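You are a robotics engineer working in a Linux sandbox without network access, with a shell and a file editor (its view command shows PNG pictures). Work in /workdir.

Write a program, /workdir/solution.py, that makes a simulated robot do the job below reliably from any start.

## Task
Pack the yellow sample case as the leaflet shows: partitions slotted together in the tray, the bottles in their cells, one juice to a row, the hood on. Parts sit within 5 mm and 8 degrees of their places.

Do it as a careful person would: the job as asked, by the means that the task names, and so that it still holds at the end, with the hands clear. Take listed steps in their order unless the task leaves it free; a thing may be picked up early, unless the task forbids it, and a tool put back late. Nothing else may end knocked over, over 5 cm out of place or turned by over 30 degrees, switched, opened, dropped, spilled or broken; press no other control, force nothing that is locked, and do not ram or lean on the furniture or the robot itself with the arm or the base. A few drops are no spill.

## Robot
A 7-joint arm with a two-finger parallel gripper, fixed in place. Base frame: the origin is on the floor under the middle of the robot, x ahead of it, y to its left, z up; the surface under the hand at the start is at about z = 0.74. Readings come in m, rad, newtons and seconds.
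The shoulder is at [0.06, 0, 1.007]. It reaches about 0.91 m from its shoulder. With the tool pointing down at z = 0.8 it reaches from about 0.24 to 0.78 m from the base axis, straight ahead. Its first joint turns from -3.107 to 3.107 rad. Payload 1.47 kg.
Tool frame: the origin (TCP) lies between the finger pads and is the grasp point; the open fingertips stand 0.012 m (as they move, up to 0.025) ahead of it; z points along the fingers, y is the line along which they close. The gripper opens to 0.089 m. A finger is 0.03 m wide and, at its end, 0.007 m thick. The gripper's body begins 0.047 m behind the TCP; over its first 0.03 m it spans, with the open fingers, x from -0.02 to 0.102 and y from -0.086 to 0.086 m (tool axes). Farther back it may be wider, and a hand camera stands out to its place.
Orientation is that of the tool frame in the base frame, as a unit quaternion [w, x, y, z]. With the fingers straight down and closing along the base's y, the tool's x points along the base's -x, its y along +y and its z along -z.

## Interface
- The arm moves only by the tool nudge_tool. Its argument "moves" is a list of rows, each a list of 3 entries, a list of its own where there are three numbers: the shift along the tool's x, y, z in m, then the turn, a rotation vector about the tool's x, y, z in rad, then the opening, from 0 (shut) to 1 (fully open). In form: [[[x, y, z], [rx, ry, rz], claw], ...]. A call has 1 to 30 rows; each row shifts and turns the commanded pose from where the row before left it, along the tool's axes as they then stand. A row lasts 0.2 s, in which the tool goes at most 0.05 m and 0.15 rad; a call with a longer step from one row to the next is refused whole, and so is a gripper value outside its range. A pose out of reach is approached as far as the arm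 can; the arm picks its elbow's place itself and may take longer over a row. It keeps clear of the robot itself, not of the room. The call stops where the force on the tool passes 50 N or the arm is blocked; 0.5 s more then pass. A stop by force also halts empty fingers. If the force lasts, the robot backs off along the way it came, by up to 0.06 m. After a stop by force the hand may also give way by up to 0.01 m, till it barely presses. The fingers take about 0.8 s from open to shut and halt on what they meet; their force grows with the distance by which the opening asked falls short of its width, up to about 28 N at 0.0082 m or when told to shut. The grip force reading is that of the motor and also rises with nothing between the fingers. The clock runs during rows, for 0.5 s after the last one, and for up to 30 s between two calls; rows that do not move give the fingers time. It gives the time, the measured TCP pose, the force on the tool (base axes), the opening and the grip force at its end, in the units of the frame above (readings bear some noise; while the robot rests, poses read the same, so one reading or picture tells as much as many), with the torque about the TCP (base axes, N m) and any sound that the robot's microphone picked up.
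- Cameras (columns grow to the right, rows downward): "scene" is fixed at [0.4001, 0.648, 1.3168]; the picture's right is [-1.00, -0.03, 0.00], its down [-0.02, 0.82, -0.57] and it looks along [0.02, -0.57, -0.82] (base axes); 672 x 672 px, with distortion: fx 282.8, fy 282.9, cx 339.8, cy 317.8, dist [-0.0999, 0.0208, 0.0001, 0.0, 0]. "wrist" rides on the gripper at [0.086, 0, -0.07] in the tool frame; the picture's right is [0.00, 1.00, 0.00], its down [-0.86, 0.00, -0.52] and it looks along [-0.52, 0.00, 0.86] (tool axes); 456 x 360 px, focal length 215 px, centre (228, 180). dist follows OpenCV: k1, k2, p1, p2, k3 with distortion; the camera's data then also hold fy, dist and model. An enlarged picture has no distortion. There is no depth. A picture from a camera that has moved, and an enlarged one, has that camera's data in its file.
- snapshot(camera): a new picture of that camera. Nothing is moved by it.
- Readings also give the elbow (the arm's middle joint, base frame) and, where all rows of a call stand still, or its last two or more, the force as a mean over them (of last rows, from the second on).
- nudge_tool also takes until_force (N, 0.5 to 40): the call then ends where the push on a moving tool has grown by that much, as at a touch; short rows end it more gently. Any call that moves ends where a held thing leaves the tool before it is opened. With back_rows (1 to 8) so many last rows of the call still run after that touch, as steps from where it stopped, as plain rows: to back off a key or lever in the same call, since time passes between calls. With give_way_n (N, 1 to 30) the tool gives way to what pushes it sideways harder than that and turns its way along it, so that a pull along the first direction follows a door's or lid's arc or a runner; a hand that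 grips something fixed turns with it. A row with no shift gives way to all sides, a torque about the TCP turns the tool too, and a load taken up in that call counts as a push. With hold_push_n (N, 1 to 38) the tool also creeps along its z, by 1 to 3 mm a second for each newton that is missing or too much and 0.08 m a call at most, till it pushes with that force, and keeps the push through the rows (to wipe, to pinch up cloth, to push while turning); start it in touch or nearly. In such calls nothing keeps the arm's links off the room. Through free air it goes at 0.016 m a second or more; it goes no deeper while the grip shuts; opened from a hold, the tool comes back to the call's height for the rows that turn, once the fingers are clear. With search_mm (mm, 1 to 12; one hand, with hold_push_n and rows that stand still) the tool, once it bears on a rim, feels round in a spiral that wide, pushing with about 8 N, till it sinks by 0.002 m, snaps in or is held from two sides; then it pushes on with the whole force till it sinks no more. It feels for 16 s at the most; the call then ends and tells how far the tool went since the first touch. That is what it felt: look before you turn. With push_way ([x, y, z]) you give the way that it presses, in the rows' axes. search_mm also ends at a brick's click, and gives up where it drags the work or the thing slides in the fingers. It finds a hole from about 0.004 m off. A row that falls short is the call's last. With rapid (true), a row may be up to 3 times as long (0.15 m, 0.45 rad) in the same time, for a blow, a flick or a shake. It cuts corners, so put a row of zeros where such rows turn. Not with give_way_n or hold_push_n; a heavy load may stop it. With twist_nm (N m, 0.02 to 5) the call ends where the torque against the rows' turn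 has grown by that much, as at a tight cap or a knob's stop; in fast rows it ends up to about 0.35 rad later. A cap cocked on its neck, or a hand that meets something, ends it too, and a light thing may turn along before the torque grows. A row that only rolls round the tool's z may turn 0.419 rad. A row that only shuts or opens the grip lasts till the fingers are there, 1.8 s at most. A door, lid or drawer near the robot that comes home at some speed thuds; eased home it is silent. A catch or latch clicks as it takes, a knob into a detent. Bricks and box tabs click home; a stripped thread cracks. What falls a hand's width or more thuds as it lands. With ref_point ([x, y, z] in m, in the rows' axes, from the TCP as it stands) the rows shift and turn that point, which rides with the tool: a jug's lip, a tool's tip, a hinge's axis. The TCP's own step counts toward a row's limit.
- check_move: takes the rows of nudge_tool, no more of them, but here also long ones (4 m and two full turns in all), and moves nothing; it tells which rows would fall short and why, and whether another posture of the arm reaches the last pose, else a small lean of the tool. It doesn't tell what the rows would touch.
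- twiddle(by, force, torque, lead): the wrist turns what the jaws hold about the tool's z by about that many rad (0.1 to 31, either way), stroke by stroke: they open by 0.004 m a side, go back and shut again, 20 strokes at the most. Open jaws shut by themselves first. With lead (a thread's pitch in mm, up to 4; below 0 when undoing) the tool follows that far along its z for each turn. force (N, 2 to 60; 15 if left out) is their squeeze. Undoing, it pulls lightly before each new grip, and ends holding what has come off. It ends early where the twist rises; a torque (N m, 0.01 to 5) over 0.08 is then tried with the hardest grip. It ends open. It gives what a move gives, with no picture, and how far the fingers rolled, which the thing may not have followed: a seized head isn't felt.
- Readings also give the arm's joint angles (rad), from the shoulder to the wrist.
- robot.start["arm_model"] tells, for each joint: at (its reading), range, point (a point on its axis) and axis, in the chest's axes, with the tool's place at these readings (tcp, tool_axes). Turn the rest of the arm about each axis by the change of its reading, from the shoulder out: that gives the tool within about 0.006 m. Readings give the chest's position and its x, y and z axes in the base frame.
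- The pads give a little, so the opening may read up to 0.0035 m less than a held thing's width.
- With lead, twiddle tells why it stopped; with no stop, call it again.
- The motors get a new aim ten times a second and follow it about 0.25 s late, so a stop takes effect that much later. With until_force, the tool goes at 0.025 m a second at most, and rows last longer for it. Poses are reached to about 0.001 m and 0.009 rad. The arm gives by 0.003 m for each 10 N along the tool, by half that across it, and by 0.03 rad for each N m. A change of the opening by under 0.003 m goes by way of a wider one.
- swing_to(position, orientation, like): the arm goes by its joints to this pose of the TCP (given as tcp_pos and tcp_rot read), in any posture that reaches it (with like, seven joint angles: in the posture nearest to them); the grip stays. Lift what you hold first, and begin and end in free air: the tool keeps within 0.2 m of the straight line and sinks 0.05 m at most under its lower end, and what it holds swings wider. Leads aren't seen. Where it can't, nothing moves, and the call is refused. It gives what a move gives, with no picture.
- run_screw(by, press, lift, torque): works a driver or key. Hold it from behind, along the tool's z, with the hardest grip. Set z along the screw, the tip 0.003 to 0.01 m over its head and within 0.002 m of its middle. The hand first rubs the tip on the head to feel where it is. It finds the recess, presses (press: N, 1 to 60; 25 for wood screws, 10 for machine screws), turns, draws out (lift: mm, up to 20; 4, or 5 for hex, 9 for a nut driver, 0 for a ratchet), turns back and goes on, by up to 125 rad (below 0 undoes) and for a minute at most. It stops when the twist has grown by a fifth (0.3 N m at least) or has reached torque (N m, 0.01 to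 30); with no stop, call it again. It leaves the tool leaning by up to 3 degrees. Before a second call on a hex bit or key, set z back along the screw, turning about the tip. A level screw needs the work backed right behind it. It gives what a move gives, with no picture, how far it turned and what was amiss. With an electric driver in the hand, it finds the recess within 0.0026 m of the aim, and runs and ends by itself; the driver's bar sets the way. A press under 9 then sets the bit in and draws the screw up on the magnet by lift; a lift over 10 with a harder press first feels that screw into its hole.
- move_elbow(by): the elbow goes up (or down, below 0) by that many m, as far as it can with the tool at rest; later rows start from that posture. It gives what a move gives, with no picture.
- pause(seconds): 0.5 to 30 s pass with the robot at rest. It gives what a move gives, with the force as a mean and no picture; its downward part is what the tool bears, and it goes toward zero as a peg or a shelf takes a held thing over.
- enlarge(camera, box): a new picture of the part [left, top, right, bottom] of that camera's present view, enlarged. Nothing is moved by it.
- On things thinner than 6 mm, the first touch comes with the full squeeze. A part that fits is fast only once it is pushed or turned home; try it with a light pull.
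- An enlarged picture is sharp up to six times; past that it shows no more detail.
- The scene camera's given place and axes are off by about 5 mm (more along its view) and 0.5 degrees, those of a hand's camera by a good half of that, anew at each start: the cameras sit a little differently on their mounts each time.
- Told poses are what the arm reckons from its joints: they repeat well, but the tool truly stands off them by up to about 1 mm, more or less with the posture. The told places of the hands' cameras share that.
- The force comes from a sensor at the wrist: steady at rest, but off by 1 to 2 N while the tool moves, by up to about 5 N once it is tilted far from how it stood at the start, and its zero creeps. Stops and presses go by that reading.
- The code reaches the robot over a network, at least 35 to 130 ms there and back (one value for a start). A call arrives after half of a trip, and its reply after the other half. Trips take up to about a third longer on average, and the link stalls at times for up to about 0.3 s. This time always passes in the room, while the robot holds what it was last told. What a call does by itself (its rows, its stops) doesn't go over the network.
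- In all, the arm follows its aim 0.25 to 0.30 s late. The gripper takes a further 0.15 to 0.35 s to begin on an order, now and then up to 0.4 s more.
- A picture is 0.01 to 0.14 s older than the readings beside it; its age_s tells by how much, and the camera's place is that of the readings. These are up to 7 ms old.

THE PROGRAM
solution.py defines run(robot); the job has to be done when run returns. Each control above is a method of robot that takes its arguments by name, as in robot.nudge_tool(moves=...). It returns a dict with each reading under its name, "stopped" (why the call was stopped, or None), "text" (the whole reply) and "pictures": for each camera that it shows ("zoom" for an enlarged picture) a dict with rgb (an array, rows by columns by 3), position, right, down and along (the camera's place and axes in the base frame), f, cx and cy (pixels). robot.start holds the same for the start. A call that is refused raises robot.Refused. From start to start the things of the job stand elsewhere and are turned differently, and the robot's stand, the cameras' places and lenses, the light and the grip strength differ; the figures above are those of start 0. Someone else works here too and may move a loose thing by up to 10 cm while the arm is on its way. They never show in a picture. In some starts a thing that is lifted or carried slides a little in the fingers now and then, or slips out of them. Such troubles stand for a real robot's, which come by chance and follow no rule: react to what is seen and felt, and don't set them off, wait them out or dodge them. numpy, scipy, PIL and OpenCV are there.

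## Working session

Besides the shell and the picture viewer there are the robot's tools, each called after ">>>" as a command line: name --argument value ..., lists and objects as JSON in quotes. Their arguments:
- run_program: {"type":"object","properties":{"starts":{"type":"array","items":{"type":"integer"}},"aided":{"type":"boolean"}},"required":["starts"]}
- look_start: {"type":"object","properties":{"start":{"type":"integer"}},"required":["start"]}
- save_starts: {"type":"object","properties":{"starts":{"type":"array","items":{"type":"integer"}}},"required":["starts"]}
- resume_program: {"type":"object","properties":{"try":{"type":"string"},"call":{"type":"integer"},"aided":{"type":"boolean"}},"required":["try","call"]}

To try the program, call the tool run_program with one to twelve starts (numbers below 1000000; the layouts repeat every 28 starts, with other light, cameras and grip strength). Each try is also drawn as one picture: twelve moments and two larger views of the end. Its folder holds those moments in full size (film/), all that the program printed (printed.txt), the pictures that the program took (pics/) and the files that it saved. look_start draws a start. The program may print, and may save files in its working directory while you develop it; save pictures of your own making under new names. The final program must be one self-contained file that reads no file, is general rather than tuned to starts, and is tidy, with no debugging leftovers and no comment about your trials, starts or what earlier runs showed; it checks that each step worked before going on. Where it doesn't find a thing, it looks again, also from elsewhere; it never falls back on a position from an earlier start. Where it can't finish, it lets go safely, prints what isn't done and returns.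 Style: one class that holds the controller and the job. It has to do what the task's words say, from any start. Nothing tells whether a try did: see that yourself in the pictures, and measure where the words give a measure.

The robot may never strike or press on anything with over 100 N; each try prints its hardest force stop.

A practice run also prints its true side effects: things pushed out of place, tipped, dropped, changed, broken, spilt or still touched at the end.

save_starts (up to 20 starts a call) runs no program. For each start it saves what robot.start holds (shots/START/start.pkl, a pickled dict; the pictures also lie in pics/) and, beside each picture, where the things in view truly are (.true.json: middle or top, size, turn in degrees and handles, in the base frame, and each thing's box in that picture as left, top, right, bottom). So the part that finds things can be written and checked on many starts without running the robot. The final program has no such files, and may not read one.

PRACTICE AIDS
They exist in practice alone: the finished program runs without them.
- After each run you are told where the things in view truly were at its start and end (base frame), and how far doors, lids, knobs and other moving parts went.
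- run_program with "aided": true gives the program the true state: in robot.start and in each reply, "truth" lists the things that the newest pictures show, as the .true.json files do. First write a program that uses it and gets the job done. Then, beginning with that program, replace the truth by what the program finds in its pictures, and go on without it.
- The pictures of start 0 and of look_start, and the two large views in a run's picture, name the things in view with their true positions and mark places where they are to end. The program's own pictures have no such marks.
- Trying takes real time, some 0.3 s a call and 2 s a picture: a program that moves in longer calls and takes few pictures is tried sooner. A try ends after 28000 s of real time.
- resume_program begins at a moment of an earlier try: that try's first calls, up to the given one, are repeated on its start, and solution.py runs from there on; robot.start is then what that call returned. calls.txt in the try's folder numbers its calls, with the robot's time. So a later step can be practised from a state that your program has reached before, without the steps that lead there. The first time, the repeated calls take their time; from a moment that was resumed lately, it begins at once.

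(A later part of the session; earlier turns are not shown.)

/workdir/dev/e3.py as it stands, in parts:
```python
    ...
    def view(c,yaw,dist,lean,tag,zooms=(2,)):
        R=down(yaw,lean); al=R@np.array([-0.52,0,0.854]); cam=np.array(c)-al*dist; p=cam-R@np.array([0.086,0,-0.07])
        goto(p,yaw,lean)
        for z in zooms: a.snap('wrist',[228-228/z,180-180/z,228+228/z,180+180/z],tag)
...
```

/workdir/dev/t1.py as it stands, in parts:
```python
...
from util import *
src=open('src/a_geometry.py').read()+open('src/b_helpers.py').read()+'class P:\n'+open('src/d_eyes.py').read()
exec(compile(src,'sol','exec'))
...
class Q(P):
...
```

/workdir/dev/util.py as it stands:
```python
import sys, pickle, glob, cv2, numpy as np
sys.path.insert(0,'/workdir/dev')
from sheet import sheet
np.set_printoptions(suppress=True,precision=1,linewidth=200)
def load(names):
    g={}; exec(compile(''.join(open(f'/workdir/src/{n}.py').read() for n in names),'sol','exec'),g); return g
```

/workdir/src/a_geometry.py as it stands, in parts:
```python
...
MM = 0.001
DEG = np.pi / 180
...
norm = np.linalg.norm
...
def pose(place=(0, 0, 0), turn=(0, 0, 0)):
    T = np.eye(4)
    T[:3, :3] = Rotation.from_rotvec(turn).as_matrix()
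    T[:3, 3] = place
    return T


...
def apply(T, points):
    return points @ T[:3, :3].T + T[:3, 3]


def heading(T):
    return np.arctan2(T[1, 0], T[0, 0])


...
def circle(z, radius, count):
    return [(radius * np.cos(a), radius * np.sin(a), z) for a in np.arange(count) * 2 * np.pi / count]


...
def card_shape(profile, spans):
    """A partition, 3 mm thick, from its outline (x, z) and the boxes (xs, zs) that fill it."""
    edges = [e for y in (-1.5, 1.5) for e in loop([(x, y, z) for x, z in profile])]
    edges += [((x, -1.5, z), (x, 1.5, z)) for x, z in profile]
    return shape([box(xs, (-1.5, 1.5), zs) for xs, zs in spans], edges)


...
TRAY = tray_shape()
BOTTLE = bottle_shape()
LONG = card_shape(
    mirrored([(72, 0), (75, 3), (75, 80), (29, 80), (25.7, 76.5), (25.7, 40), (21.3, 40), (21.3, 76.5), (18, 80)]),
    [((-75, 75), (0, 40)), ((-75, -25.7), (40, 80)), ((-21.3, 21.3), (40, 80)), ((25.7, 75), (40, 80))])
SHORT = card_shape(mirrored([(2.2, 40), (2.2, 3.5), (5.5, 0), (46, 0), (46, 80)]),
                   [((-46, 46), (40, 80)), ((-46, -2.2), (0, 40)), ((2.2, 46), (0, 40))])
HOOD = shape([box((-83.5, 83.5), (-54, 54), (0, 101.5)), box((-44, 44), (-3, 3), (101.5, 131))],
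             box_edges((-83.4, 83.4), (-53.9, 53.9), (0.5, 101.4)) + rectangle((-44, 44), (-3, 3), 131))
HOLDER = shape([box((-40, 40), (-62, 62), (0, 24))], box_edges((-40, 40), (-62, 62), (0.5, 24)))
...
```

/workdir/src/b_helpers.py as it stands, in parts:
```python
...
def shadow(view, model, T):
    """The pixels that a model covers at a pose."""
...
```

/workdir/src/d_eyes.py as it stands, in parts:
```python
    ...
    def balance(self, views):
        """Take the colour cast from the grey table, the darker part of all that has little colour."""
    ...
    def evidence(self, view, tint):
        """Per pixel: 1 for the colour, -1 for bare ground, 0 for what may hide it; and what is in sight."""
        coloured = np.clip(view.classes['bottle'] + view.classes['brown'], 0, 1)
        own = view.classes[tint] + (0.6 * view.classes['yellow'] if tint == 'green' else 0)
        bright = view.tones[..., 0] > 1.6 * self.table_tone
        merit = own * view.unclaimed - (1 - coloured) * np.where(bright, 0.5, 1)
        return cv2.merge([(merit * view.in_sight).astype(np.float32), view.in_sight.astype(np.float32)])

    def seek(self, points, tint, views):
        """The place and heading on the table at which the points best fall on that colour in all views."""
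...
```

View /tmp/s.png

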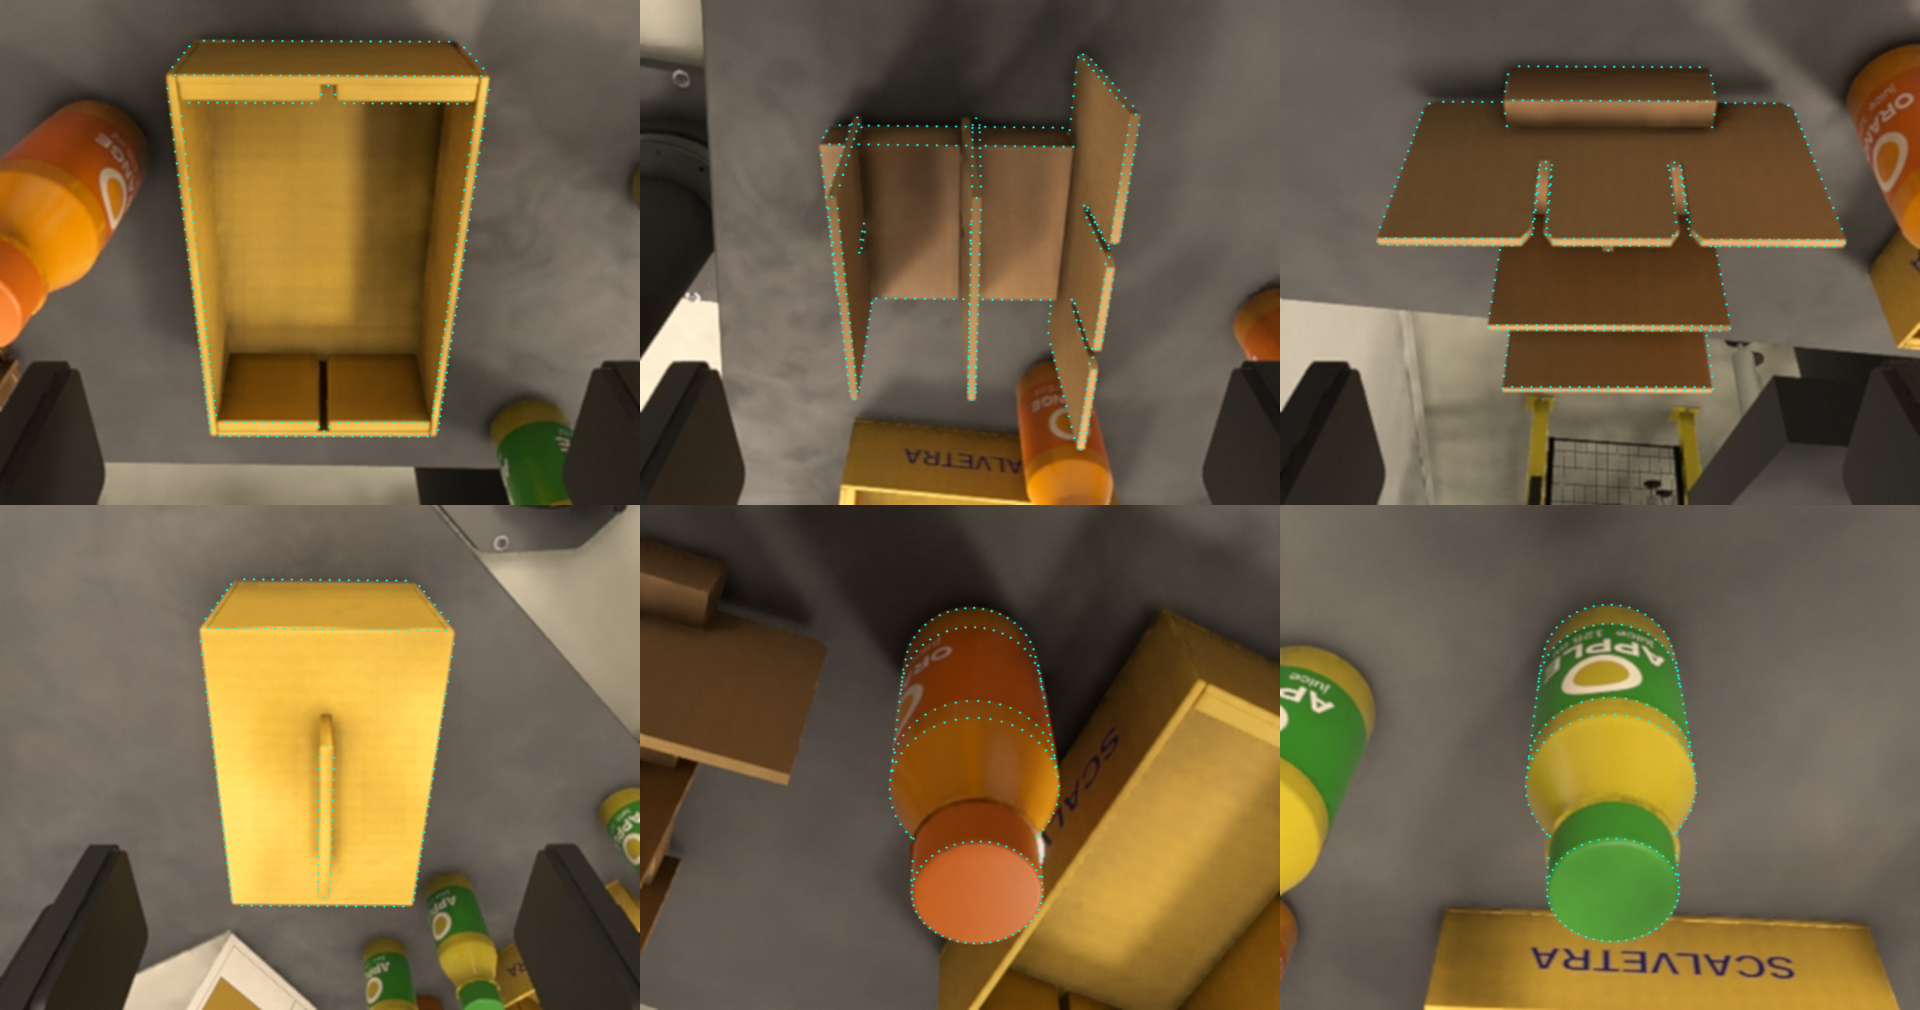

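View /tmp/s2.png

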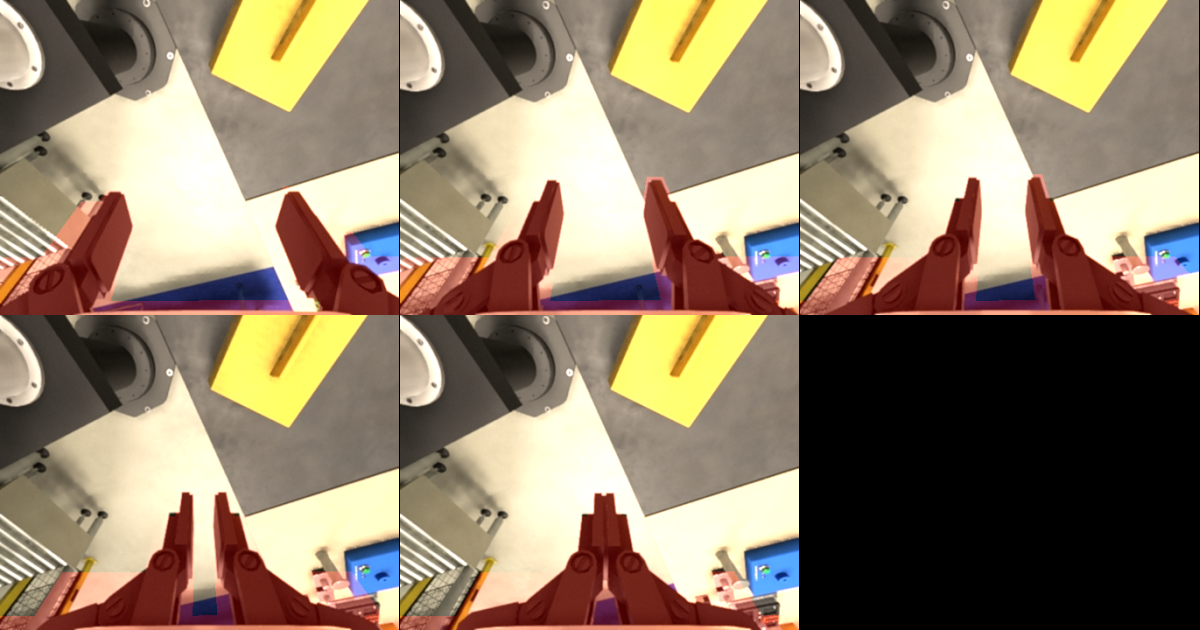

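```bash
cd /workdir; cat > /tmp/a.py <<'E'
exec(open('dev/t1.py').read())
LYING=pose((-.056,0,.021),(0,np.pi/2,0))
for s in range(100,108):
    PP=[p for p in pickle.load(open(f'runs/014_start{s}/pics.pkl','rb')) if p['tag']=='survey']; q=Q(); V=[q.v(p) for p in PP]; q.balance(V)
    tr=[t for p in PP for t in p['truth']]; t0=time.time()
    for v in V: v.in_sight=~shadow(v,v.hand,v.tool); v.unclaimed=np.ones(v.in_sight.shape,'f4')
    def claim(m,T):
        for v in V: v.unclaimed[shadow(v,m,T)]=0
    o=[]
    def rep(n,T,m,x=''):
        t=min([t for t in tr if n in t['name']],key=lambda t:norm(t['centre'][:2]-T[:2,3])); o.append('%s %.2f%s %.0fmm'%(n[:4],m,x,norm(t['centre'][:2]-T[:2,3])*1e3)+('' if 'bot' in t['name'] else ' %.0fd'%((heading(T)/DEG-t['yaw']+90)%180-90)))
    for n,m in (('hood',HOOD),('tray',TRAY)):
        T,me=q.seek(m.skin,'yellow',V); claim(m,T); rep(n,T,me)
    rack=[(HOLDER,np.eye(4))]+[(m,pose((0,y,.006))) for m,y in ((LONG,.048),(SHORT,0),(SHORT,-.048))]
    T,me=q.seek(np.vstack([apply(P_,m.skin) for m,P_ in rack]),'brown',V); rep('holder',T,me); rep('long',T@rack[1][1],me)
    for m,P_ in rack: claim(m,T@P_)
    for c,n in (('orange','orange'),('green','apple')):
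        for k in range(4):
            T,me=q.seek(BOTTLE.skin,c,V); T2,m2=q.seek(apply(LYING,BOTTLE.skin),c,V); rep(n,T,me,'/%.2f'%m2)
            if k<3: claim(BOTTLE,T)
    print(s,'%.1fs'%(time.time()-t0),' | '.join(o))
E
python /tmp/a.py
```

```text
Traceback (most recent call last):
  File "/tmp/a.py", line 15, in <module>
    T,me=q.seek(np.vstack([apply(P_,m.skin) for m,P_ in rack]),'brown',V); rep('holder',T,me); rep('long',T@rack[1][1],me)
                                                                           ~~~^^^^^^^^^^^^^^^
  File "/tmp/a.py", line 11, in rep
    t=min([t for t in tr if n in t['name']],key=lambda t:norm(t['centre'][:2]-T[:2,3])); o.append('%s %.2f%s %.0fmm'%(n[:4],m,x,norm(t['centre'][:2]-T[:2,3])*1e3)+('' if 'bot' in t['name'] else ' %.0fd'%((heading(T)/DEG-t['yaw']+90)%180-90)))
ValueError: min() iterable argument is empty
```

```bash
cd /workdir; sed -i "s/rep('holder',T,me); //" /tmp/a.py; python /tmp/a.py
```

```text
100 1.5s hood 0.96 1mm 0d | tray 0.92 4mm 1d | long 0.56 4mm -1d | oran 0.65/0.32 2mm | oran 0.60/0.31 4mm | oran 0.47/0.30 8mm | oran 0.00/0.00 1246mm | appl 0.48/0.49 170mm | appl 0.45/0.46 1mm | appl 0.45/0.49 5mm | appl 0.38/0.48 90mm
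101 1.5s hood 0.97 2mm 0d | tray 0.84 1mm 0d | long 0.50 3mm -3d | oran 0.63/0.37 3mm | oran 0.63/0.32 2mm | oran 0.39/0.34 4mm | oran 0.06/0.02 425mm | appl 0.48/0.46 7mm | appl 0.46/0.46 283mm | appl 0.39/0.40 321mm | appl 0.39/0.38 264mm
102 1.5s hood 0.78 3mm 1d | tray 0.83 3mm 0d | long 0.76 2mm 2d | oran 0.58/0.00 3mm | oran 0.33/0.00 3mm | oran 0.32/0.00 5mm | oran 0.00/0.00 537mm | appl 0.49/0.39 240mm | appl 0.37/0.33 296mm | appl 0.33/0.27 2mm | appl 0.37/0.25 201mm
103 1.7s hood 0.96 2mm 0d | tray 0.94 3mm 1d | long 0.74 1mm -3d | oran 0.61/0.32 4mm | oran 0.48/0.32 2mm | oran 0.47/0.00 3mm | oran 0.00/0.00 746mm | appl 0.47/0.47 3mm | appl 0.46/0.47 159mm | appl 0.37/0.41 94mm | appl 0.37/0.38 255mm
104 1.5s hood 0.95 4mm 3d | tray 0.89 6mm 0d | long 0.73 2mm -1d | oran 0.61/0.23 1mm | oran 0.53/0.21 3mm | oran 0.28/0.22 0mm | oran 0.15/0.22 507mm | appl 0.50/0.48 195mm | appl 0.45/0.38 5mm | appl 0.35/0.40 159mm | appl 0.38/0.30 260mm
105 1.5s hood 0.87 6mm -1d | tray 0.87 2mm 0d | long 0.85 4mm -1d | oran 0.68/0.23 4mm | oran 0.64/0.09 6mm | oran 0.53/0.00 5mm | oran 0.00/0.00 917mm | appl 0.48/0.49 164mm | appl 0.47/0.44 3mm | appl 0.43/0.46 2mm | appl 0.42/0.44 158mm
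106 1.5s hood 0.97 4mm 0d | tray 0.96 4mm 2d | long 0.34 2mm -0d | oran 0.63/0.27 1mm | oran 0.59/0.26 1mm | oran 0.37/0.21 4mm | oran 0.14/0.22 332mm | appl 0.50/0.49 157mm | appl 0.46/0.46 1mm | appl 0.41/0.49 3mm | appl 0.41/0.46 127mm
107 1.5s hood 0.77 10mm 0d | tray 0.85 5mm -0d | long 0.85 4mm -1d | oran 0.54/0.21 2mm | oran 0.49/0.19 4mm | oran 0.44/0.20 8mm | oran 0.14/0.22 496mm | appl 0.51/0.43 173mm | appl 0.41/0.36 5mm | appl 0.36/0.37 251mm | appl 0.37/0.22 7mm
```

```bash
cd /workdir; python - <<'E'
s=open('src/d_eyes.py').read()
s=s.replace("""        own = view.classes[tint] + (0.6 * view.classes['yellow'] if tint == 'green' else 0)
""","").replace("merit = own * view.unclaimed","merit = view.classes[tint] * view.unclaimed")
open('src/d_eyes.py','w').write(s)
s=open('src/a_geometry.py').read()
s=s.replace("LONG = card_shape(","LABEL_AND_CAP = np.array([p for z in (20, 30, 40, 50, 60, 101, 106, 110) for p in circle(z, 15 - z / 20, 9)]) * MM\nLONG = card_shape(")
open('src/a_geometry.py','w').write(s)
E
sed -i "s/BOTTLE.skin/LABEL_AND_CAP/g" /tmp/a.py; python /tmp/a.py | cut -d'|' -f4-
```

```text
 oran 0.97/0.57 2mm | oran 0.90/0.51 1mm | oran 0.67/0.51 4mm | oran 0.12/0.00 337mm | appl 0.58/0.12 7mm | appl 0.53/0.00 3mm | appl 0.40/0.00 6mm | appl 0.00/0.00 1081mm
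 oran 0.92/0.60 0mm | oran 0.92/0.60 3mm | oran 0.54/0.60 8mm | oran 0.09/0.09 418mm | appl 0.50/0.29 6mm | appl 0.33/0.00 7mm | appl 0.29/0.09 6mm | appl 0.00/0.00 915mm
 oran 0.88/0.29 3mm | oran 0.60/0.30 4mm | oran 0.48/0.21 3mm | oran 0.03/0.00 6mm | appl 0.69/0.35 5mm | appl 0.28/0.35 6mm | appl 0.26/0.35 3mm | appl 0.00/0.00 415mm
 oran 0.85/0.57 1mm | oran 0.80/0.57 5mm | oran 0.75/0.57 2mm | oran 0.08/0.00 8mm | appl 0.63/0.23 4mm | appl 0.42/0.00 3mm | appl 0.34/0.00 6mm | appl 0.00/0.00 694mm
 oran 0.92/0.43 3mm | oran 0.91/0.35 4mm | oran 0.39/0.34 8mm | oran 0.20/0.28 504mm | appl 0.60/0.11 1mm | appl 0.33/0.10 7mm | appl 0.31/0.11 4mm | appl 0.00/0.00 984mm
 oran 0.94/0.56 6mm | oran 0.92/0.47 4mm | oran 0.89/0.30 1mm | oran 0.00/0.00 956mm | appl 0.65/0.00 4mm | appl 0.59/0.10 3mm | appl 0.31/0.00 3mm | appl 0.00/0.00 526mm
 oran 0.91/0.43 5mm | oran 0.86/0.42 3mm | oran 0.43/0.41 4mm | oran 0.21/0.31 321mm | appl 0.61/0.18 2mm | appl 0.52/0.15 3mm | appl 0.32/0.02 2mm | appl 0.02/0.02 299mm
 oran 0.91/0.40 9mm | oran 0.83/0.28 5mm | oran 0.81/0.34 6mm | oran 0.16/0.28 494mm | appl 0.60/0.15 5mm | appl 0.57/0.00 5mm | appl 0.34/0.00 11mm | appl 0.00/0.00 878mm
```

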